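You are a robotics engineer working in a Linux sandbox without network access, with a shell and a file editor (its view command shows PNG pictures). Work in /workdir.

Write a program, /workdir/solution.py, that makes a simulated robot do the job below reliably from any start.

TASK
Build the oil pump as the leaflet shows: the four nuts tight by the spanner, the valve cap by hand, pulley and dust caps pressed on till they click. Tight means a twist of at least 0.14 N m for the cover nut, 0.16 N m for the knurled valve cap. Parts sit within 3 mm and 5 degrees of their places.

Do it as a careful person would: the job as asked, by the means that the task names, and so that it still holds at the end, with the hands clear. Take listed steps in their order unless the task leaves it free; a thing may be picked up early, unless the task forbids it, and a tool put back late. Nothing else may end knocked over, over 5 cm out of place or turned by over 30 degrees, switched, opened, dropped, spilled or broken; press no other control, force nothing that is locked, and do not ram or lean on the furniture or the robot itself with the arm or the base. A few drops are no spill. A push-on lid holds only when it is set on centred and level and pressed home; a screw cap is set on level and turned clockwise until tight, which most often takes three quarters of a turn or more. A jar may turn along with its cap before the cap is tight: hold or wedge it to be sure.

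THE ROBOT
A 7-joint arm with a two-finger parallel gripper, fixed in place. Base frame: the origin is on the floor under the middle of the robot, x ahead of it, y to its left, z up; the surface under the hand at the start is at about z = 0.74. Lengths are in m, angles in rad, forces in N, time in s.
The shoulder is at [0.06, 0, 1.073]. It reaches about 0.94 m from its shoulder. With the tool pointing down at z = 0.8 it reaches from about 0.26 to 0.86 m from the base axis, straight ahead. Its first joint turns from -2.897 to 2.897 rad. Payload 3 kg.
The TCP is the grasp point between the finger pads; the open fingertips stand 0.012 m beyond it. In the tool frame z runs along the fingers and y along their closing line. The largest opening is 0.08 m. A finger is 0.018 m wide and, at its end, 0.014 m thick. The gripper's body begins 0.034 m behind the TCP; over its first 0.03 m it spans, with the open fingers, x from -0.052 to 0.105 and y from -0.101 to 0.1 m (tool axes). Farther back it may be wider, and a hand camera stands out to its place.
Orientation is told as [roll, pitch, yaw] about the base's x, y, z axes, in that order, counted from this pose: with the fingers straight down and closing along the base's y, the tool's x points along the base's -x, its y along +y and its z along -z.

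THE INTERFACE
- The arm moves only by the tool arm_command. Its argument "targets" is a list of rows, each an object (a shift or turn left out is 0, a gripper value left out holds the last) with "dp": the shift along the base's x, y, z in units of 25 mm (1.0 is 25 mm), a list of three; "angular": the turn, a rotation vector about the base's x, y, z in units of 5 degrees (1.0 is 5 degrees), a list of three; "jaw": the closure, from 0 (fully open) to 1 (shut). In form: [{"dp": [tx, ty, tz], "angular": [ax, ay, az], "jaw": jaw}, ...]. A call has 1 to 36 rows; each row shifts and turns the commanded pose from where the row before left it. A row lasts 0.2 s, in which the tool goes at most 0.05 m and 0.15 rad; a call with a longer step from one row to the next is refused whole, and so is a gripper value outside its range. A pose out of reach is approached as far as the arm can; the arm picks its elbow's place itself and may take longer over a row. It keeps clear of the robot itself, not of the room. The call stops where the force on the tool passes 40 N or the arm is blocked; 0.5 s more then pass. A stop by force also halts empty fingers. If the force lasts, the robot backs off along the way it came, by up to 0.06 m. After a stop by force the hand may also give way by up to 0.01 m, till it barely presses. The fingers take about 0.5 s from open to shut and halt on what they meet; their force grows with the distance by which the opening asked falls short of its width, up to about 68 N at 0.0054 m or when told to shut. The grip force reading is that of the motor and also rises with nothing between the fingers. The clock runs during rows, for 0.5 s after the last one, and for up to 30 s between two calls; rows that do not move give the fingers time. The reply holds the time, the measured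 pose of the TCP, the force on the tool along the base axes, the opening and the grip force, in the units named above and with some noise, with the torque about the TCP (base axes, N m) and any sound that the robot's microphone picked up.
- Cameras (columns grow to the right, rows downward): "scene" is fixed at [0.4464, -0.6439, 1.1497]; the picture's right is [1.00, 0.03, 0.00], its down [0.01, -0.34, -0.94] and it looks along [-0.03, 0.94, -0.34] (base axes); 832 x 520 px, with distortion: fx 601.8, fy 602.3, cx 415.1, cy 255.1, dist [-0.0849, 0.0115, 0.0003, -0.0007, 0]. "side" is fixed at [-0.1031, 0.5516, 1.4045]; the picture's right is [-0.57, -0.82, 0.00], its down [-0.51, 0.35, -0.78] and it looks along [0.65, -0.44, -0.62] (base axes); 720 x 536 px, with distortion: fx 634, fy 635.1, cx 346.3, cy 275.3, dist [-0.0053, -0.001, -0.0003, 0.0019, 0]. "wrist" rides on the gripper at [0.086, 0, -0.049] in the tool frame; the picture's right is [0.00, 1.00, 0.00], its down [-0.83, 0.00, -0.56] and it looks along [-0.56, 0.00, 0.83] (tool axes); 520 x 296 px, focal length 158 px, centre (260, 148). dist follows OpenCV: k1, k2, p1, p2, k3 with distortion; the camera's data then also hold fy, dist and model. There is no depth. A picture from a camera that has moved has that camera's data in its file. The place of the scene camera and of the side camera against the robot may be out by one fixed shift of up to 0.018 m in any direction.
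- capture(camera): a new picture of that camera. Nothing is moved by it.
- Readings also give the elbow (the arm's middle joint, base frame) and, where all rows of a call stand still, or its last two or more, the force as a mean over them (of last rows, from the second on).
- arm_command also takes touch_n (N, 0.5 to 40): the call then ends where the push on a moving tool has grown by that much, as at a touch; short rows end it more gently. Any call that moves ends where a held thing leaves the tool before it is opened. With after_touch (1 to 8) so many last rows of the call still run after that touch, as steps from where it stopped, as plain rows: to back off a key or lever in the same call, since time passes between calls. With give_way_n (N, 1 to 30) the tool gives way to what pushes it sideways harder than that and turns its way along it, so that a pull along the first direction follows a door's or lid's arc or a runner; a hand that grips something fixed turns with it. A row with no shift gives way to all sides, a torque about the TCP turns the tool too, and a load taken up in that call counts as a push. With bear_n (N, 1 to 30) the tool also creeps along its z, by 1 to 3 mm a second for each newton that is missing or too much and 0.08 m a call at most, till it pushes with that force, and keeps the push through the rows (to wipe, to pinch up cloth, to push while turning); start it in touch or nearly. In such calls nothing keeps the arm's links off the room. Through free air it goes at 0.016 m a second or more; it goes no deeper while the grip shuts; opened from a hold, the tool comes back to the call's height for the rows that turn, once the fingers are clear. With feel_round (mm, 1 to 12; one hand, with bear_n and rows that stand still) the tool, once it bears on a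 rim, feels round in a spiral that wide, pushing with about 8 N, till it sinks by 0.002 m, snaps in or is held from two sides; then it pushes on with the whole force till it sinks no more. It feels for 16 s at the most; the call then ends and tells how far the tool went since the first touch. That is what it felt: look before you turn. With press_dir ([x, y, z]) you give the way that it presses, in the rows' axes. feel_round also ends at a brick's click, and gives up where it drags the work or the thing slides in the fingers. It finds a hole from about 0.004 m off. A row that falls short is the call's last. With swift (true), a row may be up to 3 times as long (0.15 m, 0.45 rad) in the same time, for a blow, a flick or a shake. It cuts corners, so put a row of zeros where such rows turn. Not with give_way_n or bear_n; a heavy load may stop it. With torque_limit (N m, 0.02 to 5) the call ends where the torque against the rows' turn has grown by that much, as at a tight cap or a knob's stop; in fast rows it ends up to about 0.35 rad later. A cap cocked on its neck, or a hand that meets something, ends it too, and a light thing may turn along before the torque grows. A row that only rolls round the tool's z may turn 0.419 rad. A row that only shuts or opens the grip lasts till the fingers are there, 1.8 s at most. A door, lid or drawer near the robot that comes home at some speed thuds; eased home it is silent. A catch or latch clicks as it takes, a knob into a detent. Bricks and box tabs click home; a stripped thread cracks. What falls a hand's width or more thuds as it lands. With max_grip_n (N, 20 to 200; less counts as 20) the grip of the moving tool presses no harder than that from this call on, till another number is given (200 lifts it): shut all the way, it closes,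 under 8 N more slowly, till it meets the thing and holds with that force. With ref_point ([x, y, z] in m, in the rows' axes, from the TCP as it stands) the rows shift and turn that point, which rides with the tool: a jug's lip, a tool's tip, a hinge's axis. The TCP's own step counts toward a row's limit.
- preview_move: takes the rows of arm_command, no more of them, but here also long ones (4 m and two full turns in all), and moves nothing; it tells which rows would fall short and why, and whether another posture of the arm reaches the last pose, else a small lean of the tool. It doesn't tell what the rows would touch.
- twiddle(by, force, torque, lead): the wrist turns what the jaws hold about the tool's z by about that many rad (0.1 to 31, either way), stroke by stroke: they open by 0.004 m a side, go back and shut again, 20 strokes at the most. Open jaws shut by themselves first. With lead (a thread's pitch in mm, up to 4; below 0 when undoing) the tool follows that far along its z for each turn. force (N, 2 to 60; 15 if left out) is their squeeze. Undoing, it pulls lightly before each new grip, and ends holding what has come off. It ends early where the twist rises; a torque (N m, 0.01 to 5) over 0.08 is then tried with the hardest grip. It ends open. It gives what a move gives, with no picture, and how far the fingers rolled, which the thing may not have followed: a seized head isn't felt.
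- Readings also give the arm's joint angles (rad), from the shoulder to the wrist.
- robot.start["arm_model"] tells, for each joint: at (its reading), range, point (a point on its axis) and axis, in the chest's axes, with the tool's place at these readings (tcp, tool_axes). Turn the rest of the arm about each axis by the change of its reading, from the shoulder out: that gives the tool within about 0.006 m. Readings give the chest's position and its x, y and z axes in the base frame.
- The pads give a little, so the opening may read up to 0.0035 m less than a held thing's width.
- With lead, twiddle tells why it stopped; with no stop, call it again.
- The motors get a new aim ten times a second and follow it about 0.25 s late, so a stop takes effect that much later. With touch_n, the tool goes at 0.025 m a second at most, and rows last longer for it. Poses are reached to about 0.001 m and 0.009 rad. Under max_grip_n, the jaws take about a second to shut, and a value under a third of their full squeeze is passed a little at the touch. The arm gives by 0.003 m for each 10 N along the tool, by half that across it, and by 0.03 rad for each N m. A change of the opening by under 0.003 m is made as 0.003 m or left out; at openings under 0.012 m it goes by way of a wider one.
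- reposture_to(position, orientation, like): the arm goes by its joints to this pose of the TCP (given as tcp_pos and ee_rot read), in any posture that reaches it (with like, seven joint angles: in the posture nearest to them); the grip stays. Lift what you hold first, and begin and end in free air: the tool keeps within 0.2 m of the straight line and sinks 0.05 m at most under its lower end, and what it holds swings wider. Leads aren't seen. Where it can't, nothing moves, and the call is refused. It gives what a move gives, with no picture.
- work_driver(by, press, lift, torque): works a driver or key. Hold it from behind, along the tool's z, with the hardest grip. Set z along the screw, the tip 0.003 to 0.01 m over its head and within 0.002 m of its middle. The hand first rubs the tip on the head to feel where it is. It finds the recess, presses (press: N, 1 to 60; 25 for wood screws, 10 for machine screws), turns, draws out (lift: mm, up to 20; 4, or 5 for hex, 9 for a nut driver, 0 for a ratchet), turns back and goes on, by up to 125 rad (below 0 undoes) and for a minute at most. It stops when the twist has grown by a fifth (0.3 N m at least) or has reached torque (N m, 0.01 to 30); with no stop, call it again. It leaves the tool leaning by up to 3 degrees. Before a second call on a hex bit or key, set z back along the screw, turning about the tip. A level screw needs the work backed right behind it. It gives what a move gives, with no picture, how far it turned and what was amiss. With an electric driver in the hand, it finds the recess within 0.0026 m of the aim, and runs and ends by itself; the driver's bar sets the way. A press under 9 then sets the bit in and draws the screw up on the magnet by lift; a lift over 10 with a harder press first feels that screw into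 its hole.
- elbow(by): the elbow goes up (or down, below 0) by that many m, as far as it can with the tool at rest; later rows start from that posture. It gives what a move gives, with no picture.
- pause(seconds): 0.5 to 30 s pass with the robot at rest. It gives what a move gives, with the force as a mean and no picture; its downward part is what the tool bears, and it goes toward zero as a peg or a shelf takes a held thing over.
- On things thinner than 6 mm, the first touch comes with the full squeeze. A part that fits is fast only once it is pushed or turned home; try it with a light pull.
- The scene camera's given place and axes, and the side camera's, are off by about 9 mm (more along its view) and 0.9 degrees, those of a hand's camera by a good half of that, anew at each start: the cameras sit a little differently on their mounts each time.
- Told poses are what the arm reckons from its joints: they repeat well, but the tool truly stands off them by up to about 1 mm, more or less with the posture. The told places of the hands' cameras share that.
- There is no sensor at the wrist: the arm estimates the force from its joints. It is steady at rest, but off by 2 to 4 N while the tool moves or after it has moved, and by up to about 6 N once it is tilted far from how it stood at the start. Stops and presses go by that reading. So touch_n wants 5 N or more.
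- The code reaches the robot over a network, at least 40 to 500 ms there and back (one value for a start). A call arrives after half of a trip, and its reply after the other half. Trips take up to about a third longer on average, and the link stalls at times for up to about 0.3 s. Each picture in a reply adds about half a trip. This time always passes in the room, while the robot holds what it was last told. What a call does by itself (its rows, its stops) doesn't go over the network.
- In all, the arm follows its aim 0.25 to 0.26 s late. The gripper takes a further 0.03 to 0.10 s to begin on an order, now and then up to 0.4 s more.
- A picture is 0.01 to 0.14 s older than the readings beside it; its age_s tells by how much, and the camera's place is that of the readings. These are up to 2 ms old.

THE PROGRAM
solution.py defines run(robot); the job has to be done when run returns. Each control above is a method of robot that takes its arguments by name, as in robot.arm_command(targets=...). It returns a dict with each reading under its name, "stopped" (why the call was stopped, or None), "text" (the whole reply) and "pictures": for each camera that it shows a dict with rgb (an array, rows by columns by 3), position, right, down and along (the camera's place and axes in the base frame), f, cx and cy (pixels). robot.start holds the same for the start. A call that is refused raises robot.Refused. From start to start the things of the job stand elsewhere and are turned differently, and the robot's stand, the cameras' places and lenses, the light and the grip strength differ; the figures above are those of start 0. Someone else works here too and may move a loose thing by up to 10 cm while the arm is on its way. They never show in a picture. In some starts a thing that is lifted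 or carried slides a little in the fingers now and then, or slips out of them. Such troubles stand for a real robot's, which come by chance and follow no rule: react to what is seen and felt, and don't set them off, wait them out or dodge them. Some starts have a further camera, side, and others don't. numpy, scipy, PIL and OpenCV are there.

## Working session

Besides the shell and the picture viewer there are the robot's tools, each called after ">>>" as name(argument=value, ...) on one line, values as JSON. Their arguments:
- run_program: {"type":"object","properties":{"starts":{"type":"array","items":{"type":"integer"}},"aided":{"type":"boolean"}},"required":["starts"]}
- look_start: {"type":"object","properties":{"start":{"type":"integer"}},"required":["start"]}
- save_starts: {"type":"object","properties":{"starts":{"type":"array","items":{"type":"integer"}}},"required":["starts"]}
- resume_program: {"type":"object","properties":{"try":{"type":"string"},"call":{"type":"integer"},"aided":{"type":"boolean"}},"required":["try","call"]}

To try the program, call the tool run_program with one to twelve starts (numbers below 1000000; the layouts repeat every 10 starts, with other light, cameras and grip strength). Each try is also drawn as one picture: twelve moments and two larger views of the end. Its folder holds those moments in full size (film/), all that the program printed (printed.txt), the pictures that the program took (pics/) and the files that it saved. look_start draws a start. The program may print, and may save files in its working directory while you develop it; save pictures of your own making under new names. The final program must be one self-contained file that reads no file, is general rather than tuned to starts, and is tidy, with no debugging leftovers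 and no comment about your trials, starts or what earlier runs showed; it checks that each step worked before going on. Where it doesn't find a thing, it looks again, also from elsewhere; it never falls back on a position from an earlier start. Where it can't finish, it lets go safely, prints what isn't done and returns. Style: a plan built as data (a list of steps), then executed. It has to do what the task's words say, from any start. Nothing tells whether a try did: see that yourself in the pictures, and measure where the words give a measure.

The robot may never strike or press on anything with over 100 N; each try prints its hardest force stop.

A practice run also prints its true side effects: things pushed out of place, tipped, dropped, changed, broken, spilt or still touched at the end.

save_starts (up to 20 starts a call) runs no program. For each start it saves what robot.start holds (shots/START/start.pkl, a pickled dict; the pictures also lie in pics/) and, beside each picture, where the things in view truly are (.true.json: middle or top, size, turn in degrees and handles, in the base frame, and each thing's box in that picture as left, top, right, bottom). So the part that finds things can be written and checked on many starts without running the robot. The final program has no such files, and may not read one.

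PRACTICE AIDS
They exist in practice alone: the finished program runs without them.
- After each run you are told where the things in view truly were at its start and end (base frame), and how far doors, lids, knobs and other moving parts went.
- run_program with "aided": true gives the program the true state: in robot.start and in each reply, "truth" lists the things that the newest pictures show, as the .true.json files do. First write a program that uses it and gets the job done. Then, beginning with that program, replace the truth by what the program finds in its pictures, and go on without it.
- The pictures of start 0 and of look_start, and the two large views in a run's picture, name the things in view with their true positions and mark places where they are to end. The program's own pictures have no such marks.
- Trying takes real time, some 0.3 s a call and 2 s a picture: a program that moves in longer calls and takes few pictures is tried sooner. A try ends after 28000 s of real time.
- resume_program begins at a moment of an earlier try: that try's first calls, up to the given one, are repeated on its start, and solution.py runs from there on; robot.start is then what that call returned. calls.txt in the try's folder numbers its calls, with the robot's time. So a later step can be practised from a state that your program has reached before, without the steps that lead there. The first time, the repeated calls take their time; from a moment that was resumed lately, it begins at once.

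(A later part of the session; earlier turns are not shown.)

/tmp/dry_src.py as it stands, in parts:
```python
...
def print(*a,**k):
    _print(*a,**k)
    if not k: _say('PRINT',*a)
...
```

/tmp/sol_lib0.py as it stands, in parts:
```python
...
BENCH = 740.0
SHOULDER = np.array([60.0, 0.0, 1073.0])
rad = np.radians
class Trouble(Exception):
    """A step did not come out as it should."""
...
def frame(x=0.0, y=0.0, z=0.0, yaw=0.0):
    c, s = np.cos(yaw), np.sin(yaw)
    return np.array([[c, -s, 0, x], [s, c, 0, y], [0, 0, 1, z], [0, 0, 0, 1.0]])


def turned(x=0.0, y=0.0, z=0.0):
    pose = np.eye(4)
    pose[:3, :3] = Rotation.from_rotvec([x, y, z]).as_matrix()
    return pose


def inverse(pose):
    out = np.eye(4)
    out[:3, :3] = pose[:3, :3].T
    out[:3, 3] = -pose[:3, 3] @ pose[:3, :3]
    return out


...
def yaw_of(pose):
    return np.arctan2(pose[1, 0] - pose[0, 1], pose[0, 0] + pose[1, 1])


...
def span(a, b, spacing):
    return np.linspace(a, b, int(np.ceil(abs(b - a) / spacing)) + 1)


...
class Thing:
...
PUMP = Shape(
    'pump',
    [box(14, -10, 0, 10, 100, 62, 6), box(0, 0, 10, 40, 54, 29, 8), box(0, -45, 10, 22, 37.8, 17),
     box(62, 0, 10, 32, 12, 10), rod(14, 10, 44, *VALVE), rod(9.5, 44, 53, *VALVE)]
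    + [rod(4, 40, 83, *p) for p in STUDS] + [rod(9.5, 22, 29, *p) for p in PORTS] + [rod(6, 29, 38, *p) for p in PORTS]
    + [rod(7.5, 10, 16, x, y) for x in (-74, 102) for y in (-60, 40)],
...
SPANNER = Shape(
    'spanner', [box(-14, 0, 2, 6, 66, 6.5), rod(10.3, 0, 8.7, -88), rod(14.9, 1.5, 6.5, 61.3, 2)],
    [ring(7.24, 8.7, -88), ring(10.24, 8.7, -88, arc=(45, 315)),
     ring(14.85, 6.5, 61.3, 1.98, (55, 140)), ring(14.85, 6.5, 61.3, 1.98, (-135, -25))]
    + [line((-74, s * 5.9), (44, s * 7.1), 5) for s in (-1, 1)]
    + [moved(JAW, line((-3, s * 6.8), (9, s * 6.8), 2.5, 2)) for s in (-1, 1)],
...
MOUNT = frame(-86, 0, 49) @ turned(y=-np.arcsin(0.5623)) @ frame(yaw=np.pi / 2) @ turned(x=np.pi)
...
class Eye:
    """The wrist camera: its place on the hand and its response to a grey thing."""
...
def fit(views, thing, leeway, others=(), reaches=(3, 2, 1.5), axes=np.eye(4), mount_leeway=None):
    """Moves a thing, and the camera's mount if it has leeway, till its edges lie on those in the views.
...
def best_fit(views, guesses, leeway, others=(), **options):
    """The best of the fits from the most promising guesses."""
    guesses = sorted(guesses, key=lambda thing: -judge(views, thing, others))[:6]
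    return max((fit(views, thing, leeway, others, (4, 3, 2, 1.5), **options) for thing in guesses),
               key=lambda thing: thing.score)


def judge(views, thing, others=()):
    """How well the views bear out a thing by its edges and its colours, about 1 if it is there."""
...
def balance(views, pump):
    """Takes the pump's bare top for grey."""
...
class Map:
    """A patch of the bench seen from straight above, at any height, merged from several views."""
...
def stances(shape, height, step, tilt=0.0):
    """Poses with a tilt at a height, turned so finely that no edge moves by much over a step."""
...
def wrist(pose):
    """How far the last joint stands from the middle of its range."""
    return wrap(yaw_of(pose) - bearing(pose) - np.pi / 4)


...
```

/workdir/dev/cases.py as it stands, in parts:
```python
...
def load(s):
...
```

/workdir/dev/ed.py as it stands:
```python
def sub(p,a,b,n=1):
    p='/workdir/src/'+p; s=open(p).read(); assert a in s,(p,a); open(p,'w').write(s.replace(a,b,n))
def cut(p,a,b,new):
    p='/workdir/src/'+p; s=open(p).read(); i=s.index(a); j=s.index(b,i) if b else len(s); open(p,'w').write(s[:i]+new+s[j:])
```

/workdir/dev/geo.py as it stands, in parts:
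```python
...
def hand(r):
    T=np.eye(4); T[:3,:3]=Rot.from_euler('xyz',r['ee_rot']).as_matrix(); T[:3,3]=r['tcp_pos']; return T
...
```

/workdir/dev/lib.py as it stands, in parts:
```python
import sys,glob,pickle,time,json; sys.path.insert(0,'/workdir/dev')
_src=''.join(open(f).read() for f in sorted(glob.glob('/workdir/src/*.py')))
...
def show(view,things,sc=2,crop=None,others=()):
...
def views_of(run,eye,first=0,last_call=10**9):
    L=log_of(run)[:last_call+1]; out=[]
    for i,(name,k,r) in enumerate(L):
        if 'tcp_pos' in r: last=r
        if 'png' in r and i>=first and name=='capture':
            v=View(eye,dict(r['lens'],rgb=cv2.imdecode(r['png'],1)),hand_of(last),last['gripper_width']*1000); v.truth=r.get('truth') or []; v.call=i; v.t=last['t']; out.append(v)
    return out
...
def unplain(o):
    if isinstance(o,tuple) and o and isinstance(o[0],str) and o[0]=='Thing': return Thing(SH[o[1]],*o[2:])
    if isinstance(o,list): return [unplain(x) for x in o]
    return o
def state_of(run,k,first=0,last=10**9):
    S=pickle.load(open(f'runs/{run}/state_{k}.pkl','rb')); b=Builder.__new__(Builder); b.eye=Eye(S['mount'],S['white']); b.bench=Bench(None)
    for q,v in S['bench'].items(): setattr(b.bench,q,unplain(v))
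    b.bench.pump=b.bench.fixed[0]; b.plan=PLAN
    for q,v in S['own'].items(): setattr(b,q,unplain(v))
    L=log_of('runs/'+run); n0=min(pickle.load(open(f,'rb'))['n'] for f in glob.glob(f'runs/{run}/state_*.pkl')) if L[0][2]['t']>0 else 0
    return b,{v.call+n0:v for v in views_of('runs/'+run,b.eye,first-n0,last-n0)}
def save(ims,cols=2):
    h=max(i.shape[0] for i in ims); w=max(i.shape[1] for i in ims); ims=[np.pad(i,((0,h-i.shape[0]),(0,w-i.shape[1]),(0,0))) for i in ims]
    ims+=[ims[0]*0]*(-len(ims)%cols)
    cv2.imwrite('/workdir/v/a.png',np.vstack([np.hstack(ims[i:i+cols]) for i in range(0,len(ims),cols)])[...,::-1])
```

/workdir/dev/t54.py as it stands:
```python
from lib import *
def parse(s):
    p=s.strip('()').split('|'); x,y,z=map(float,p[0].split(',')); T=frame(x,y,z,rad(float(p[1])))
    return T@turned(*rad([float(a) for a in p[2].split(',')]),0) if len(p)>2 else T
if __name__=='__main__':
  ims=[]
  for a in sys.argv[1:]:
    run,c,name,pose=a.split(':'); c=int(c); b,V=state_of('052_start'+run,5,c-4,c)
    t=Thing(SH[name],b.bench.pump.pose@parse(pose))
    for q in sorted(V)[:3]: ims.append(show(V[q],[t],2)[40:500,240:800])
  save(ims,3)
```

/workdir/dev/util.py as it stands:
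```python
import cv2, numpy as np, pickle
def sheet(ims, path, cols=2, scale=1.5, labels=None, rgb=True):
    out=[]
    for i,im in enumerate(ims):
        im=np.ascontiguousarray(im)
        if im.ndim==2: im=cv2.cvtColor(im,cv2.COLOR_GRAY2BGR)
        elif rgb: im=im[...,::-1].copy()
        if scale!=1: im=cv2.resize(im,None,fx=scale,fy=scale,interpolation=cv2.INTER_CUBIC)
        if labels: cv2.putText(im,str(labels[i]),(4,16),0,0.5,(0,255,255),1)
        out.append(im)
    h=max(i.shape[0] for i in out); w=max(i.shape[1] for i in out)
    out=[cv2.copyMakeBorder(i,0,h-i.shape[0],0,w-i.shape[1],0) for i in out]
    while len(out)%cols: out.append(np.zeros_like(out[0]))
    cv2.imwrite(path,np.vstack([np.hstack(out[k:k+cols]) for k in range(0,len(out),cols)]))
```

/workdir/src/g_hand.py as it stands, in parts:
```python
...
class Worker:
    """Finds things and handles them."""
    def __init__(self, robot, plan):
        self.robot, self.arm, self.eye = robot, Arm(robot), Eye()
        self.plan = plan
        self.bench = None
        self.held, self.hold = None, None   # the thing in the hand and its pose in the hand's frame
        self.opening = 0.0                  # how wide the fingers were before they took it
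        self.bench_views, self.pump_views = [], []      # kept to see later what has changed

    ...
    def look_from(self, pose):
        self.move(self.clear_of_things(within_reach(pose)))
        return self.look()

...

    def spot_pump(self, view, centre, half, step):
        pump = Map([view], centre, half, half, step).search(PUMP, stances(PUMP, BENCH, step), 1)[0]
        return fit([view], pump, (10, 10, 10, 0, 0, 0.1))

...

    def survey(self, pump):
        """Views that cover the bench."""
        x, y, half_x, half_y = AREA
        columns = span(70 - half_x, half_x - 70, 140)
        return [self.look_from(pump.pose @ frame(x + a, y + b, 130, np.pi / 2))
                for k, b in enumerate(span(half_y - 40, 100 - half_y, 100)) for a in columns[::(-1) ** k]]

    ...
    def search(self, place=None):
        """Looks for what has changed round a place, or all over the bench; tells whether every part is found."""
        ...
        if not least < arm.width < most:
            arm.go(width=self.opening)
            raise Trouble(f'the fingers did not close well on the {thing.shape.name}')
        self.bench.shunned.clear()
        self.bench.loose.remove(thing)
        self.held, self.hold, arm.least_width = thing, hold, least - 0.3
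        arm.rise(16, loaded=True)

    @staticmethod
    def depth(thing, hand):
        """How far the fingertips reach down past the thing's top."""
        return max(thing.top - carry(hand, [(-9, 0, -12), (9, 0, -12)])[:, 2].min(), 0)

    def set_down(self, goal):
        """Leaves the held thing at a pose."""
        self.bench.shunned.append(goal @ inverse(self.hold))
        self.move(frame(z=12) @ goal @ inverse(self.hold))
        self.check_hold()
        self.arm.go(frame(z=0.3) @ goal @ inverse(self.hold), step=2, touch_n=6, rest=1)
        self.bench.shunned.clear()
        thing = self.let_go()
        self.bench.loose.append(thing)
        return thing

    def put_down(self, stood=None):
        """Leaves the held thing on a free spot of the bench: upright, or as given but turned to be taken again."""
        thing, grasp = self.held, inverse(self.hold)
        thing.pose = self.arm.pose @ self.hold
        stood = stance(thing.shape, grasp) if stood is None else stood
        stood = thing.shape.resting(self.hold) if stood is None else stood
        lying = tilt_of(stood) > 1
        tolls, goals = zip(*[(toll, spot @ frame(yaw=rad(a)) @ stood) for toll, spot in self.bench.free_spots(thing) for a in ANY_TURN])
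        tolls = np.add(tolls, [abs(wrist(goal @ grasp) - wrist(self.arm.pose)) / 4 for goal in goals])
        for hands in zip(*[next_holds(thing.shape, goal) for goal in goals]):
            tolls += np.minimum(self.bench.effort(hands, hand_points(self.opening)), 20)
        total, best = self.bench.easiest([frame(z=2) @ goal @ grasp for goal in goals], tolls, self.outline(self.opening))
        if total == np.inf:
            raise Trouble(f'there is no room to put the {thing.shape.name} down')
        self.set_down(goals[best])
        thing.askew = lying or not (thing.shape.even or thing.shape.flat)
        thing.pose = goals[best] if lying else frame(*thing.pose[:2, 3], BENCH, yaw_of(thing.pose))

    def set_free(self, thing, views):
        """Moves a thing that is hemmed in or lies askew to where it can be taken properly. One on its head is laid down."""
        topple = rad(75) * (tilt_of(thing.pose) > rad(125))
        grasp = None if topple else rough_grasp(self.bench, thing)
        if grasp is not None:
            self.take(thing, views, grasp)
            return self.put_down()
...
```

View /workdir/v/a.png

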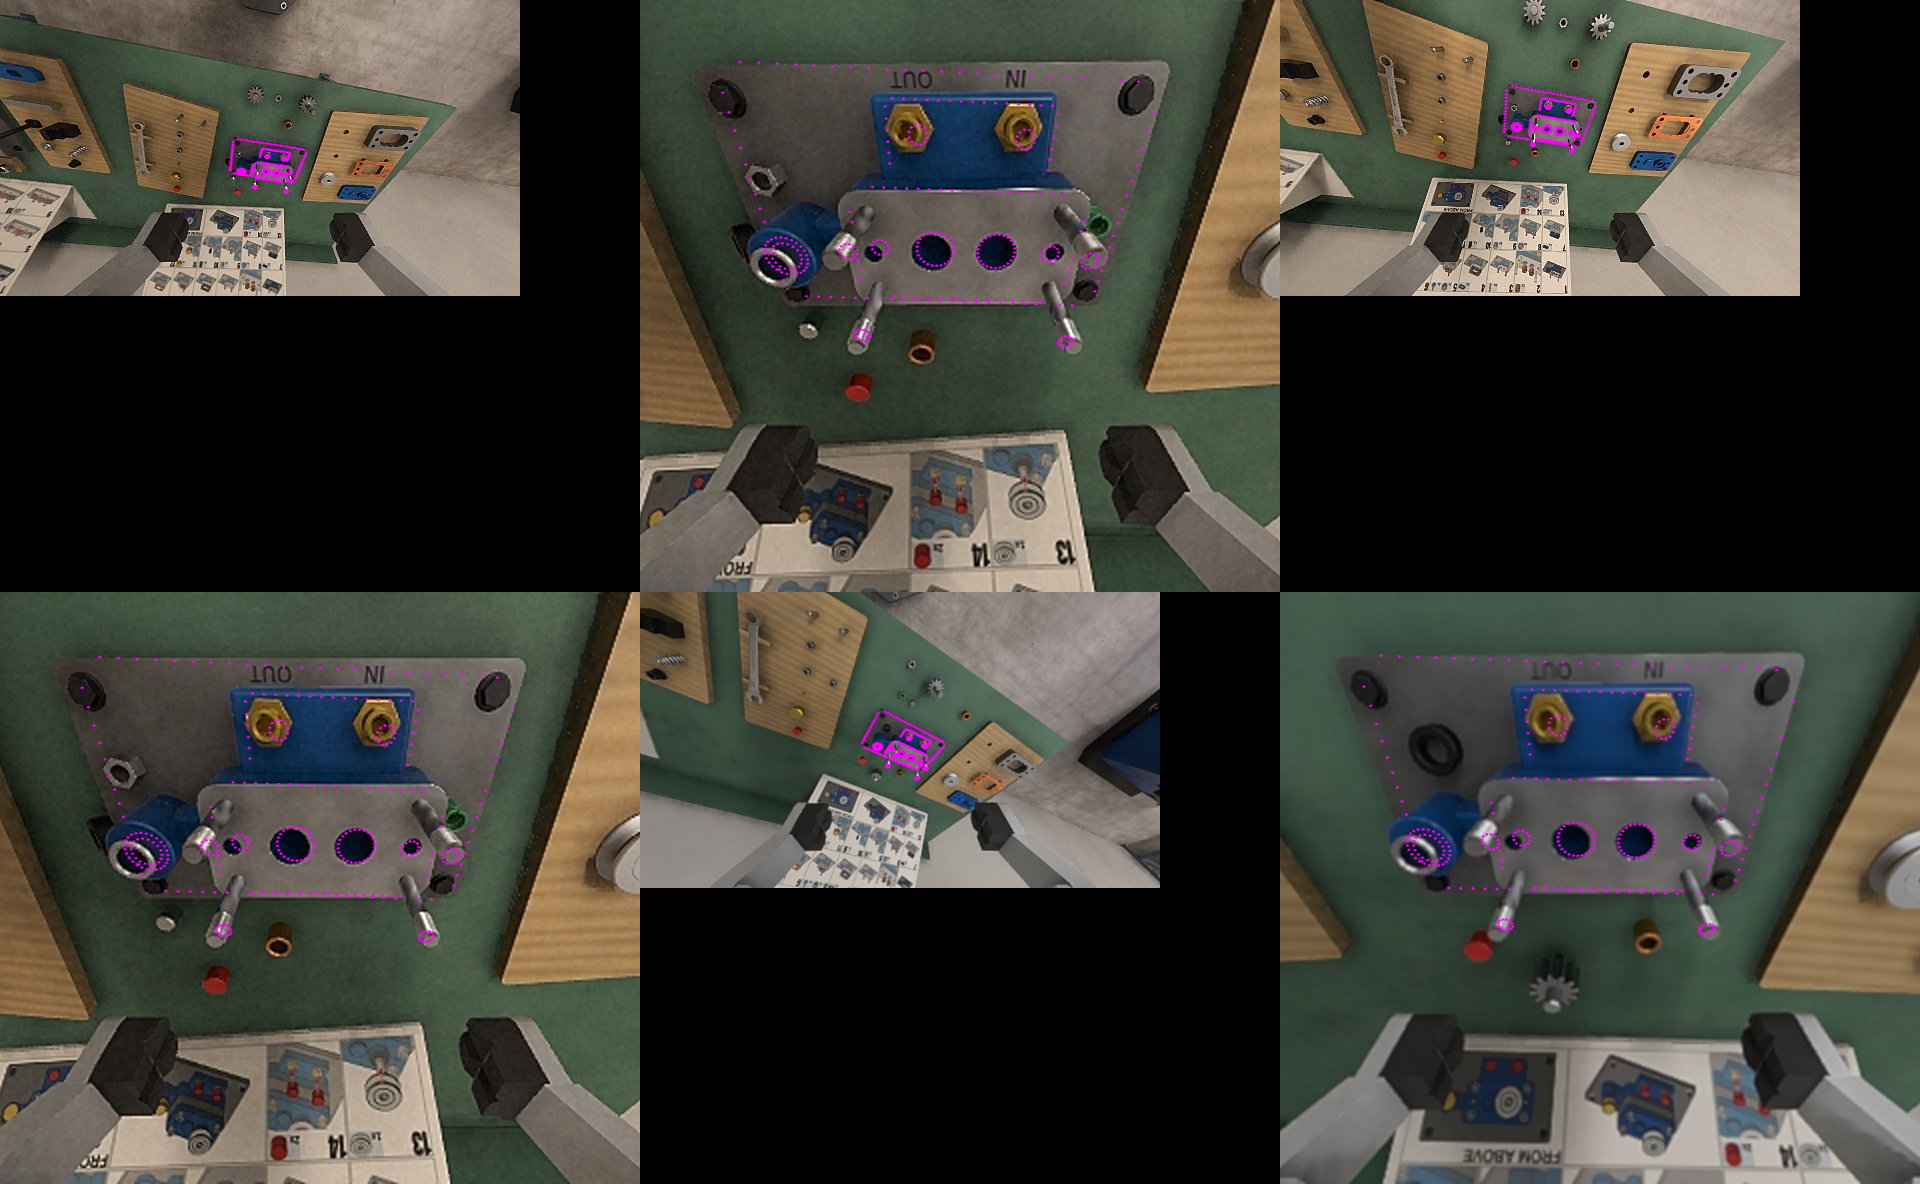

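```bash
cd /workdir && cat > /tmp/e4.py <<'EOF'
import sys; sys.path.insert(0,'/workdir/dev')
from ed import *
cut('g_hand.py','    def spot_pump(','    def survey(','''    @staticmethod
    def spot_pump(view, centre, half, step):
        """The pump as it seems to stand in a view; the camera may be well off its told place."""
        chart = Map([view], centre, half, half, step)
        guesses = [chart.search(PUMP, stances(PUMP, BENCH + z, step), 1)[0] for z in span(-20, 20, 4 * step)]
        return best_fit([view], guesses, (10, 10, 10, 0.015, 0.015, 0.1))

    def find_pump(self):
        """Looks round from high up till the pump shows, then from close by to be sure."""
        for radius, degrees in product((390, 520), (20, 55, -15, 90, -50, -85)):
            view = self.look_from(frame(*SHOULDER[:2], BENCH + 320, rad(degrees)) @ frame(radius))
            seen = self.spot_pump(view, view.hand @ frame(70), 300, 3.0)
            if seen.score > 0.3:
                view = self.look_from(frame(*seen.pose[:2, 3], BENCH + 135, yaw_of(seen.pose)) @ frame(0, 20, 0, np.pi / 2))
                seen = self.spot_pump(view, seen.pose, 50, 1.5)
                if seen.score > 0.47:
                    pump = Thing(PUMP, frame(*seen.pose[:2, 3], BENCH, yaw_of(seen.pose)))
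                    self.eye.mount = inverse(view.hand) @ pump.pose @ inverse(seen.pose) @ view.camera
                    return pump, view
        raise Trouble('the pump is not to be seen')

    def calibrate(self, pump, view):
        """Finds where the camera sits on the hand, by looking at the pump from several more sides."""
        views = [view]
        for degrees in (75, 55, 20, 120, 170, 220, 265):
            pose = pump.pose @ frame(0, 0, 125, rad(degrees)) @ frame(25)
            if abs(wrist(pose)) < rad(160):
                views.append(self.look_from(pose))
                fit(views, pump, (5, 5, 0, 0, 0, 0.05), reaches=(6, 4, 3, 2), mount_leeway=(6, 6, 6, 0.01, 0.01, 0.01))
        balance(views, pump)
        return views

''')
sub('g_hand.py','''        self.bench = None
        pump = self.find_pump()
        close = self.calibrate(pump)
''','''        self.bench, self.eye = None, Eye()
        pump, view = self.find_pump()
        close = self.calibrate(pump, view)
''')
EOF
python3 /tmp/e4.py; cat > dev/t59.py <<'EOF'
from lib import *
import copy
rng=np.random.default_rng(int(sys.argv[1])); M0=MOUNT.copy()
for run in sys.argv[2:]:
    try: S=pickle.load(open(f'runs/{run}/state_1.pkl','rb'))
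    except Exception: S=None
    V=views_of('runs/'+run,Eye(),0,140)
    P=S and unplain(S['bench']['fixed'])[0]
    if S is None: P=Thing(PUMP,frame(380,515,BENCH,rad(-45)))
    low=[i for i,v in enumerate(V) if v.hand[2,3]<BENCH+250]
    i0=[i for i in low if abs(V[i].hand[2,3]-BENCH-125)<2]; i=i0[0]-1 if i0 else low[0]
    cal=[V[j] for j in i0[:7] if j<=i+7]
    out=[]
    for trial in range(3):
        eye=Eye()
        if trial and S: eye.mount=S['mount']@frame(*rng.normal(0,[7,7,12]))@turned(*rng.normal(0,.013,3))
        e0=(inverse(eye.mount)@S['mount'])[:3,3] if S else 0
        for v in V[:i+9]: v.eye=eye
        t0=time.time(); far=Worker.spot_pump(V[i-1],V[i-1].hand@frame(70),300,3.0); seen=Worker.spot_pump(V[i],far.pose,50,1.5)
        pump=Thing(PUMP,frame(*seen.pose[:2,3],BENCH,yaw_of(seen.pose))); eye.mount=inverse(V[i].hand)@pump.pose@inverse(seen.pose)@V[i].camera
        views=[V[i]]
        for v in cal[1:]:
            views.append(v); fit(views,pump,(5,5,0,0,0,.05),reaches=(6,4,3,2),mount_leeway=(6,6,6,.01,.01,.01))
        err=np.linalg.norm((inverse(eye.mount)@S['mount'])[:3,3]) if S else -1
        out.append(f'{np.round(e0).tolist() if S else ""} {far.score:.2f} {seen.score:.2f} {pump.score:.2f} err{err:.1f}')
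        if not S: break
    print(run,len(cal),' | '.join(out),round(time.time()-t0),flush=True)
EOF
(python3 dev/t59.py 1 053_start6{0,1,2,3,4,5,6,7,8,9} > /tmp/d1.txt 2>&1 & python3 dev/t59.py 2 051_start5{0,1,2,3,4,5,6,7,8,9} > /tmp/d2.txt 2>&1; wait); cat /tmp/d1.txt /tmp/d2.txt
```

```text
053_start60 7 [0.0, -2.0, -3.0] 0.82 1.06 0.95 err0.7 | [-2.0, -6.0, -4.0] 0.81 1.06 0.95 err0.9 | [4.0, -4.0, -4.0] 0.82 1.06 0.95 err0.9 3
053_start61 7 [-1.0, -1.0, 10.0] 0.93 1.11 0.98 err0.7 | [5.0, 1.0, 6.0] 0.93 1.11 0.98 err0.7 | [5.0, 2.0, 0.0] 0.94 1.10 0.98 err0.7 3
053_start62 7 [-4.0, -2.0, -0.0] 0.71 0.96 0.91 err0.6 | [19.0, 13.0, 2.0] 0.71 0.96 0.91 err0.7 | [-15.0, 8.0, 4.0] 0.70 0.97 0.10 err15.0 3
053_start63 7 [-1.0, 1.0, -3.0] 0.69 1.05 0.96 err1.9 | [3.0, 12.0, -2.0] 0.67 1.04 0.96 err2.2 | [0.0, 7.0, 1.0] 0.70 1.06 0.96 err2.4 3
053_start64 7 [-3.0, -0.0, 9.0] 0.64 1.09 0.96 err1.3 | [-4.0, -6.0, -4.0] 0.65 1.09 0.96 err1.3 | [-6.0, 7.0, -11.0] 0.60 1.08 0.96 err1.3 3
053_start65 7 [-2.0, 1.0, -3.0] 0.66 0.99 0.92 err0.7 | [-0.0, -2.0, 12.0] 0.65 0.99 0.92 err0.6 | [-2.0, -5.0, 20.0] 0.61 0.99 0.92 err0.7 3
053_start66 0  0.50 0.85 0.00 err-1.0 3
053_start67 7 [-7.0, -4.0, 5.0] 0.73 1.12 0.98 err0.9 | [6.0, -5.0, -3.0] 0.73 1.12 0.98 err0.8 | [1.0, 3.0, -9.0] 0.74 1.12 0.98 err0.9 3
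053_start68 7 [-1.0, 2.0, 5.0] 0.75 1.08 0.95 err1.4 | [-6.0, -5.0, 8.0] 0.75 1.08 0.95 err1.5 | [-6.0, -2.0, 1.0] 0.76 1.08 0.95 err0.7 3
053_start69 7 [6.0, 2.0, -4.0] 0.68 1.07 0.94 err0.4 | [1.0, -0.0, 17.0] 0.68 1.06 0.94 err0.4 | [1.0, -5.0, -15.0] 0.62 1.06 0.94 err0.4 3
051_start50 7 [-7.0, -1.0, -6.0] 0.83 1.09 0.98 err1.1 | [-1.0, 4.0, 5.0] 0.84 1.09 0.98 err1.1 | [2.0, -5.0, -3.0] 0.84 1.09 0.98 err1.1 3
051_start51 7 [-5.0, 1.0, 1.0] 0.59 1.05 0.91 err0.1 | [2.0, 6.0, -5.0] 0.60 1.05 0.91 err0.1 | [-1.0, 6.0, -10.0] 0.53 1.05 0.91 err0.1 3
051_start52 7 [5.0, 4.0, 10.0] 0.78 1.08 0.98 err0.4 | [7.0, -5.0, -25.0] 0.73 1.07 0.12 err24.5 | [-6.0, -1.0, -13.0] 0.73 1.08 0.98 err0.4 3
051_start53 7 [-0.0, -3.0, 0.0] 0.73 1.01 0.97 err2.2 | [1.0, -6.0, 14.0] 0.71 1.02 0.96 err2.3 | [6.0, 8.0, 7.0] 0.71 1.01 0.96 err2.3 3
051_start54 7 [-7.0, 3.0, 11.0] 0.73 1.08 0.98 err0.5 | [13.0, -8.0, -13.0] 0.73 1.08 0.98 err0.4 | [-1.0, -7.0, -28.0] 0.66 1.06 0.18 err13.6 3
051_start55 7 [2.0, -2.0, -5.0] 0.65 1.05 0.95 err0.5 | [-5.0, 1.0, 2.0] 0.64 1.05 0.95 err0.5 | [11.0, 17.0, -14.0] 0.64 1.02 0.95 err0.5 3
051_start56 7 [1.0, 4.0, -1.0] 0.66 1.06 0.93 err0.5 | [5.0, -3.0, 1.0] 0.65 1.06 0.93 err0.4 | [-3.0, -3.0, 3.0] 0.66 1.06 0.93 err0.6 3
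051_start57 7 [8.0, 3.0, -4.0] 0.76 1.07 0.94 err0.4 | [5.0, 1.0, 11.0] 0.76 1.08 0.94 err0.3 | [-10.0, 5.0, -2.0] 0.75 1.07 0.94 err0.4 3
051_start58 7 [-3.0, 1.0, 0.0] 0.71 1.10 0.95 err1.2 | [3.0, 5.0, 8.0] 0.71 1.06 0.95 err1.2 | [-3.0, -7.0, -8.0] 0.70 1.06 0.95 err1.2 3
051_start59 7 [-1.0, 2.0, 10.0] 0.73 1.13 0.97 err0.1 | [-13.0, 7.0, -12.0] 0.72 1.12 0.97 err0.1 | [-6.0, 1.0, 12.0] 0.68 1.13 0.97 err0.1 3
```

```bash
cd /workdir && grep -n "PRINT\|passed its limit" runs/053_start6{0,1,2,4,5}/dbg.txt | cut -c1-220; grep -c "SPANNER JAM" runs/053_start6*/dbg.txt;  grep -c "SPANNER ON" runs/053_start6*/dbg.txt; grep "end real" runs/053_start6*/dbg.txt
```

```text
runs/053_start60/dbg.txt:13:[114 t163]    stop: stopped in row 3: the force on the tool passed its limit at 40 N (the readings are from after the stop)   z52.3 [-0.3, -0.6, 0.4] w16.7
runs/053_start60/dbg.txt:15:[115 t164]    stop: stopped in row 1: the force on the tool passed its limit at 40 N (the readings are from after the stop)   z52.5 [0.8, 0.3, 0.4] w20.7
runs/053_start60/dbg.txt:240:[1402 t2008] PRINT the pump is built
runs/053_start61/dbg.txt:2:[28 t74] PRINT look round: the pump is not to be seen
runs/053_start61/dbg.txt:3:[57 t153] PRINT look round: the pump is not to be seen
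runs/053_start61/dbg.txt:210:0.03 0.16 0.27 0.15 0.35 0.39 0.35 0.29 0.18 0.32 0.12 0.25 0.23 0.24 0.25 0.34 0.43 0.39 0.41 0.39 [1494 t2905] PRINT tighten a nut: the nut does not come tight
runs/053_start61/dbg.txt:331:[2328 t4460] PRINT the pump is built
runs/053_start62/dbg.txt:49:[255 t351] PRINT set in the long gear: the long gear does not go in
runs/053_start62/dbg.txt:258:[1471 t2133] PRINT the pump is built
runs/053_start64/dbg.txt:174:0.21 -0.03 0.04 0.12 0.06 0.16 0.21 0.18 0.02 0.17 0.17 0.11 0.03 0.25 0.05 0.11 0.12 0.14 0.08 0.14 -0.03 0.01 0.07 0.09 0.13 -0.15 0.07 [1340 t2067] PRINT tighten a nut: the nut does not co
runs/053_start64/dbg.txt:299:[2016 t3163] PRINT the pump is built
runs/053_start65/dbg.txt:216:[1331 t1974] PRINT set in the shaft seal: the seal is not in its place
runs/053_start65/dbg.txt:246:[1454 t2150] PRINT the pump is built
runs/053_start60/dbg.txt:0
runs/053_start61/dbg.txt:2
runs/053_start62/dbg.txt:5
runs/053_start63/dbg.txt:1
runs/053_start64/dbg.txt:0
runs/053_start65/dbg.txt:1
runs/053_start66/dbg.txt:0
runs/053_start67/dbg.txt:3
runs/053_start68/dbg.txt:0
runs/053_start69/dbg.txt:0
runs/053_start60/dbg.txt:12
runs/053_start61/dbg.txt:33
runs/053_start62/dbg.txt:11
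runs/053_start63/dbg.txt:10
runs/053_start64/dbg.txt:28
runs/053_start65/dbg.txt:13
runs/053_start66/dbg.txt:0
runs/053_start67/dbg.txt:42
runs/053_start68/dbg.txt:14
runs/053_start69/dbg.txt:11
runs/053_start60/dbg.txt:[1403 t2009] end real 2166 MB 384
runs/053_start61/dbg.txt:[2329 t4463] end real 4128 MB 380
runs/053_start62/dbg.txt:[1472 t2135] end real 2398 MB 384
runs/053_start63/dbg.txt:[1340 t2407] end real 2471 MB 382
runs/053_start64/dbg.txt:[2017 t3164] end real 3136 MB 380
runs/053_start65/dbg.txt:[1455 t2152] end real 2334 MB 401
runs/053_start66/dbg.txt:[232 t518] end real 375 MB 144
runs/053_start67/dbg.txt:[3198 t4637] end real 4861 MB 463
runs/053_start68/dbg.txt:[1582 t2243] end real 2337 MB 398
runs/053_start69/dbg.txt:[1365 t2025] end real 2158 MB 381
```

```bash
cd /workdir && awk '/== 15 /{f=1} /== 20 /{f=0} f' runs/053_start64/dbg.txt | sed 's/ t[0-9]*\]/]/; s/ cpu.*//' | cut -c1-260 | head -120
```

```text
[747] == 15 take the spanner (0, 0)
[749] visit spanner 1 (354.4,-1.4,24.0|81.0) 1.03 
[759] visit spanner 1 (354.5,-1.8,24.0|81.1) 1.05 
[759] grasp (354.5,-1.8,34.0|81.1) -> (354.4,-1.4,34.0|81.0)
[769] took (354.4,-1.1,24.0|81.0) 1.02  hand (354.6,-0.8,50.2|81.3|0.0,-0.2) hold (-0.0,0.0,-10.3|0.0) w13.2
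[769] == 16 tighten a nut (42, 19)
[771] nut (41.9,18.9,74.4|140.8) 1.13 
[771] corner (42.0,19.0,80.0|-69.2) 162.0 
[773] hold seen [0.0, 0.0, -0.0] [-0.0, 0.0, -0.0] 0.82  w13.2 (-9.3,0.4,-14.0|-0.0|-0.2,4.4)
[779] SPANNER ON
0.20 0.05 0.23 0.20 0.27 0.12 0.13 0.31 0.23 0.16 0.23 0.15 0.08 -0.01 0.21 0.24 0.00 0.08 0.14 0.23 0.22 0.20 0.03 0.05 -0.01 -0.01 0.07 [811] nut (41.6,18.9,74.2|142.0) 1.25 
[811] corner (42.0,19.0,80.0|-68.0) 162.0 
[813] hold seen [0.0, -0.0, -0.0] [0.0, -0.0, 0.0] 0.83  w13.2 (-6.8,0.4,-14.1|0.0|-0.1,5.1)
[819] SPANNER ON
0.15 0.26 0.09 0.13 0.14 0.11 0.19 0.10 0.20 0.17 0.10 0.15 0.29 0.17 0.15 0.21 0.09 0.14 -0.00 -0.04 0.20 0.16 0.14 0.18 0.15 0.05 0.12 [851] nut (42.0,18.9,74.4|140.9) 1.27 
[851] corner (42.0,19.0,80.0|-69.1) 162.0 
[853] hold seen [0.0, 0.0, 0.0] [-0.0, -0.0, -0.0] 0.98  w13.2 (-7.2,0.4,-15.1|0.2|-0.2,5.7)
[859] SPANNER ON
0.19 0.15 0.07 0.20 0.20 0.22 0.04 0.11 0.28 0.08 0.11 0.15 0.14 0.07 0.16 -0.07 0.14 0.19 0.12 0.05 -0.05 0.06 0.01 0.07 0.08 0.22 -0.03 [891] nut (42.2,19.1,74.3|141.2) 1.24 
[891] corner (42.0,19.0,80.0|-68.8) 162.0 
[893] hold seen [-0.0, 0.0, 0.0] [0.0, 0.0, 0.0] 0.90  w13.2 (-6.6,0.4,-14.2|0.2|-0.2,4.8)
[902] SPANNER ON
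0.11 0.15 0.04 0.11 0.18 0.07 0.02 -0.09 0.17 0.02 0.10 0.10 0.10 0.17 0.14 -0.04 0.11 0.05 0.07 -0.06 -0.00 0.14 0.00 0.07 0.05 0.06 0.07 [934] nut (41.8,19.1,74.3|140.0) 1.18 
[934] corner (42.0,19.0,80.0|-70.0) 162.0 
[936] hold seen [0.0, 0.0, 0.0] [-0.0, -0.0, -0.0] 0.90  w13.2 (-6.7,0.5,-14.2|0.2|-0.2,5.0)
[943] SPANNER ON
0.03 0.05 0.12 0.12 0.16 0.20 0.22 0.15 0.13 0.21 0.05 0.02 0.13 0.11 0.10 0.08 0.15 -0.10 0.07 0.01 -0.02 0.00 -0.01 0.07 0.16 0.14 0.10 [975] nut (41.9,18.7,74.3|83.5) 1.23 
[975] corner (42.0,19.0,80.0|-66.5) 168.0 
[977] hold seen [-0.0, -0.0, -0.0] [0.0, -0.0, -0.0] 0.99  w13.2 (-6.8,0.5,-14.0|0.3|-0.2,4.9)
[983] SPANNER ON
0.23 0.16 0.25 -0.03 0.15 0.11 0.19 0.24 0.13 0.08 0.16 0.17 0.16 0.16 0.11 0.13 0.09 0.08 0.09 0.17 -0.00 0.12 0.10 0.03 -0.04 0.00 0.09 0.06 [1016] nut (41.9,19.2,74.3|140.5) 1.25 
[1016] corner (42.0,19.0,80.0|-69.5) 162.0 
[1018] hold seen [0.0, -0.0, -0.0] [0.0, -0.0, 0.0] 0.88  w13.2 (-6.8,0.5,-14.2|0.3|-0.3,4.8)
[1024] SPANNER ON
0.15 0.23 0.04 -0.02 -0.01 0.04 0.02 0.17 0.05 0.09 0.06 0.03 -0.01 0.08 -0.07 0.12 0.09 0.08 -0.04 0.01 0.27 0.19 0.15 0.01 0.04 0.05 0.20 [1056] nut (41.9,19.0,74.3|83.4) 1.23 
[1056] corner (42.0,19.0,80.0|-66.6) 168.0 
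[1058] hold seen [0.0, -0.0, -0.0] [0.0, -0.0, 0.0] 1.01  w13.2 (-6.8,0.6,-14.0|0.4|-0.3,4.7)
[1064] SPANNER ON
0.01 0.11 0.17 0.13 0.30 0.09 0.02 0.20 0.10 0.07 0.13 0.08 0.02 0.04 0.09 0.17 0.16 0.11 -0.05 -0.02 0.10 0.14 0.06 -0.01 0.06 0.02 0.06 -0.00 [1097] nut (41.8,19.3,74.2|142.2) 1.10 
[1097] corner (42.0,19.0,80.0|-67.8) 168.0 
[1099] hold seen [0.0, 0.0, -0.0] [0.0, -0.0, 0.0] 0.92  w13.2 (-8.1,0.7,-15.9|0.5|-0.4,6.7)
[1106] SPANNER ON
0.14 0.17 0.15 0.07 0.18 0.18 0.24 0.31 0.28 0.15 0.04 0.10 0.14 -0.03 0.11 0.16 0.18 -0.02 0.17 -0.01 0.15 0.08 -0.02 -0.10 0.22 0.06 -0.11 0.09 [1139] nut (41.9,19.2,74.4|82.9) 1.20 
[1139] corner (42.0,19.0,80.0|-67.1) 168.0 
[1141] hold seen [0.0, 0.0, 0.0] [0.0, 0.0, -0.0] 0.86  w13.2 (-10.3,1.4,-19.3|1.2|-0.4,10.1)
[1147] SPANNER ON
0.21 0.06 0.07 0.11 0.20 -0.01 0.23 0.14 0.10 0.18 0.07 0.09 0.22 0.11 0.10 0.14 0.14 0.09 -0.04 0.05 0.08 -0.02 0.08 0.07 0.03 -0.01 0.01 0.02 [1180] nut (42.0,19.1,74.5|141.7) 1.21 
[1180] corner (42.0,19.0,80.0|-68.3) 162.0 
[1182] hold seen [0.0, -0.0, -0.0] [-0.0, 0.0, -0.0] 0.92  w13.2 (-10.7,1.5,-19.1|1.3|-0.4,9.7)
[1188] SPANNER ON
0.21 0.13 -0.06 0.18 0.10 0.07 0.17 0.08 0.15 0.18 0.02 0.12 0.12 -0.01 0.18 0.10 -0.01 0.19 0.09 0.24 0.10 0.03 0.01 0.11 0.11 0.04 0.03 [1220] nut (42.1,19.4,74.5|142.3) 1.24 
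[1220] corner (42.0,19.0,80.0|-67.7) 168.0 
[1222] hold seen [0.0, -0.0, -0.0] [-0.0, 0.0, -0.0] 0.93  w13.2 (-9.3,1.6,-19.9|1.3|-0.4,10.2)
[1228] SPANNER ON
0.17 0.13 0.14 -0.06 0.17 -0.05 0.13 0.02 0.22 0.02 0.15 0.28 0.15 0.18 0.07 0.19 0.01 0.09 0.11 0.14 0.13 0.05 0.01 -0.04 0.10 -0.04 -0.02 -0.11 [1261] nut (41.9,19.0,74.5|86.1) 1.20 
[1261] corner (42.0,19.0,80.0|-63.9) 168.0 
[1263] hold seen [0.0, -0.0, 0.0] [-0.0, 0.0, -0.0] 0.95  w13.2 (-8.8,1.6,-19.4|1.2|-0.5,8.2)
[1269] SPANNER ON
0.36 0.15 0.29 0.12 0.18 0.25 0.08 0.22 0.10 0.01 0.07 0.11 0.12 0.10 0.11 0.05 0.03 0.13 0.11 0.09 0.09 0.17 0.07 0.05 0.18 0.01 -0.02 -0.04 [1302] nut (41.8,19.0,74.2|141.6) 1.21 
[1302] corner (42.0,19.0,80.0|-68.4) 162.0 
[1304] hold seen [0.0, 0.0, 0.0] [0.0, 0.0, -0.0] 0.90  w13.2 (-10.2,1.9,-20.5|1.6|-0.4,9.8)
[1310] SPANNER ON
0.21 -0.03 0.04 0.12 0.06 0.16 0.21 0.18 0.02 0.17 0.17 0.11 0.03 0.25 0.05 0.11 0.12 0.14 0.08 0.14 -0.03 0.01 0.07 0.09 0.13 -0.15 0.07 [1340] PRINT tighten a nut: the nut does not come tight
[1342] hold seen [0.0, 0.0, 0.0] [-0.0, 0.0, -0.0] 0.86  w13.2 (-11.5,1.3,-18.2|1.5|-0.3,9.0)
[1347] visit spanner 1 (355.4,-1.4,24.0|80.4) 0.61 
[1357] visit spanner 1 (356.2,0.3,24.0|79.8) 0.66 
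[1357] grasp (356.2,0.3,34.0|79.8) -> (354.4,-1.4,34.0|81.0)
[1364] took (355.8,0.3,24.0|79.7) 0.40  hand (356.0,0.2,50.2|79.8) hold (0.2,0.0,-10.1|0.0) w12.6
[1366] nut (42.0,18.9,74.3|84.8) 1.21 
[1366] corner (42.0,19.0,80.0|-65.2) 168.0 
[1368] hold seen [-8.7, 0.4, -3.4] [-0.1, 3.6, -0.1] 0.60  w12.6 (0.2,0.0,-10.1|0.0)
[1376] SPANNER ON
0.04 0.08 0.15 0.14 0.14 0.03 0.14 0.14 0.15 0.15 0.03 0.11 0.09 0.07 0.23 0.07 0.23 -0.02 0.05 0.02 0.28 0.08 0.09 0.18 0.16 0.17 0.20 0.00 [1409] nut (42.0,19.0,74.4|131.4) 1.22 
[1409] corner (42.0,19.0,80.0|-78.6) 156.0 
[1411] hold seen [0.0, -0.0, 0.0] [0.0, 0.0, -0.0] 0.99  w12.6 (9.4,0.0,-8.8|0.0|0.3,-9.4)
[1417] SPANNER ON
0.12 0.30 0.13 0.12 -0.03 0.04 0.02 -0.02 -0.06 0.02 0.03 0.08 0.03 0.12 0.05 0.04 -0.04 0.04 -0.06 0.12 0.00 0.02 0.02 0.00 0.10 0.04 [1448] nut (41.7,19.0,74.1|99.3) 1.18 
[1448] corner (42.0,19.0,80.0|-50.7) 180.0 
[1450] hold seen [0.0, 0.0, 0.0] [-0.0, -0.0, -0.0] 0.87  w12.6 (9.6,0.4,-11.3|0.3|0.2,-7.4)
[1456] SPANNER ON
0.09 0.25 0.20 0.17 0.40 0.54 0.45 0.74 1.01 [1468] == 17 tighten a nut (-42, -19)
[1470] nut (-42.0,-19.0,74.4|143.6) 1.24 
[1470] corner (-42.0,-19.0,80.0|113.6) 78.0 
[1472] hold seen [-0.0, -0.0, 0.0] [-0.0, 0.0, -0.0] 1.07  w12.6 (9.5,0.2,-9.3|0.3|0.5,-9.3)
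[1478] SPANNER ON
0.16 0.13 0.15 0.08 -0.01 0.08 0.13 0.06 0.08 0.07 0.11 0.03 0.12 [1496] nut (-41.7,-18.6,74.2|68.0) 1.16 
[1496] corner (-42.0,-19.0,80.0|98.0) 66.0 
[1498] hold seen [0.0, -0.0, 0.0] [-0.0, 0.0, 0.0] 1.07  w12.6 (9.6,0.2,-9.3|0.2|0.7,-9.2)
[1505] SPANNER ON
0.02 -0.04 0.07 0.04 0.03 0.04 0.12 0.16 0.23 0.08 0.08 [1521] nut (-41.9,-19.1,74.3|7.3) 1.29 
[1521] corner (-42.0,-19.0,80.0|97.3) 60.0 
[1523] hold seen [-0.0, -0.0, 0.0] [0.0, -0.0, 0.0] 1.08  w12.6 (9.6,0.2,-9.3|0.2|0.9,-9.2)
[1529] SPANNER ON
0.03 0.07 0.17 0.11 0.10 0.13 0.20 0.32 0.26 0.36 [1544] nut (-42.2,-19.2,74.1|11.6) 1.29 
[1544] corner (-42.0,-19.0,80.0|101.6) 66.0 
[1546] hold seen [0.0, 0.0, 0.0] [0.0, -0.0, 0.0] 1.09  w12.6 (9.6,0.2,-9.3|0.1|1.1,-8.8)
[1552] SPANNER ON
0.54 0.61 0.64 0.98 [1559] == 18 tighten a nut (-42, 19)
[1561] nut (-42.4,19.1,74.2|126.5) 1.23 
[1561] corner (-42.0,19.0,80.0|-83.5) 54.0 
[1563] hold seen [0.0, 0.0, 0.0] [0.0, 0.0, -0.0] 0.88  w12.6 (9.5,0.1,-9.5|0.1|1.4,-9.1)
[1570] SPANNER ON
0.06 0.02 0.13 -0.01 -0.06 0.07 0.04 0.05 0.07 [1584] nut (-42.2,18.6,74.1|-105.2) 1.28 
[1584] corner (-42.0,19.0,80.0|-75.2) 60.0 
[1586] hold seen [0.0, 0.0, 0.0] [-0.0, 0.0, -0.0] 0.92  w12.6 (9.5,0.3,-9.0|0.2|1.4,-8.9)
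[1592] SPANNER ON
0.18 0.15 0.11 -0.01 -0.03 0.12 0.05 0.00 0.04 0.02 [1607] nut (-42.2,19.1,74.2|-103.8) 1.29 
[1607] corner (-42.0,19.0,80.0|-73.8) 60.0 
[1609] hold seen [0.0, 0.0, 0.0] [0.0, -0.0, -0.0] 0.93  w12.6 (9.7,0.4,-12.8|0.2|1.6,-6.5)
[1615] SPANNER ON
-0.05 0.04 0.13 0.07 0.05 0.00 0.12 0.13 -0.03 0.03 [1630] nut (-42.4,18.7,74.0|-103.0) 1.29 
[1630] corner (-42.0,19.0,80.0|-73.0) 72.0 
[1632] hold seen [0.0, 0.0, 0.0] [0.0, -0.0, -0.0] 0.87  w12.6 (9.8,0.5,-14.2|0.3|1.9,-5.7)
[1639] SPANNER ON
-0.06 0.07 0.13 0.13 0.15 0.02 -0.04 0.04 0.08 0.05 0.08 0.11 [1656] nut (-42.0,19.2,74.2|-159.7) 1.30 
[1656] corner (-42.0,19.0,80.0|-69.7) 72.0 
[1658] hold seen [0.0, -0.0, 0.0] [0.0, -0.0, -0.0] 0.91  w12.6 (9.8,0.5,-12.9|0.2|2.0,-6.6)
[1664] SPANNER ON
-0.03 0.06 0.26 0.35 0.38 0.64 0.62 0.73 0.89 [1676] == 19 tighten a nut (42, -19)
[1678] nut (41.9,-19.0,74.3|97.6) 1.25 
```

```bash
cd /workdir && cat > dev/t60.py <<'EOF'
from lib import *
from t54 import parse
b,V=state_of('053_start64',16,770,1460)
ims=[]
for c,holds in ((773,['(0,0,-10.3|0)','(-9.3,0.4,-14.0|-0.0|-0.2,4.4)']),(1304,['(0,0,-10.3|0)','(-10.2,1.9,-20.5|1.6|-0.4,9.8)']),(1411,['(0,0,-10.3|0)','(9.4,0.0,-8.8|0.0|0.3,-9.4)'])):
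    for h in holds:
        v=V[c]; t=Thing(SPANNER,v.hand@parse(h)); print(c,h,judge([v],t)); ims.append(show(v,[t],3)[:888,580:980])
save(ims,6)
EOF
python3 dev/t60.py
```

```text
773 (0,0,-10.3|0) 0.7461628655259012
773 (-9.3,0.4,-14.0|-0.0|-0.2,4.4) 0.8208871553935578
1304 (0,0,-10.3|0) 0.8731065133198691
1304 (-10.2,1.9,-20.5|1.6|-0.4,9.8) 0.8606084738817077
1411 (0,0,-10.3|0) 0.17243783617353967
1411 (9.4,0.0,-8.8|0.0|0.3,-9.4) 0.9960877825622056
```

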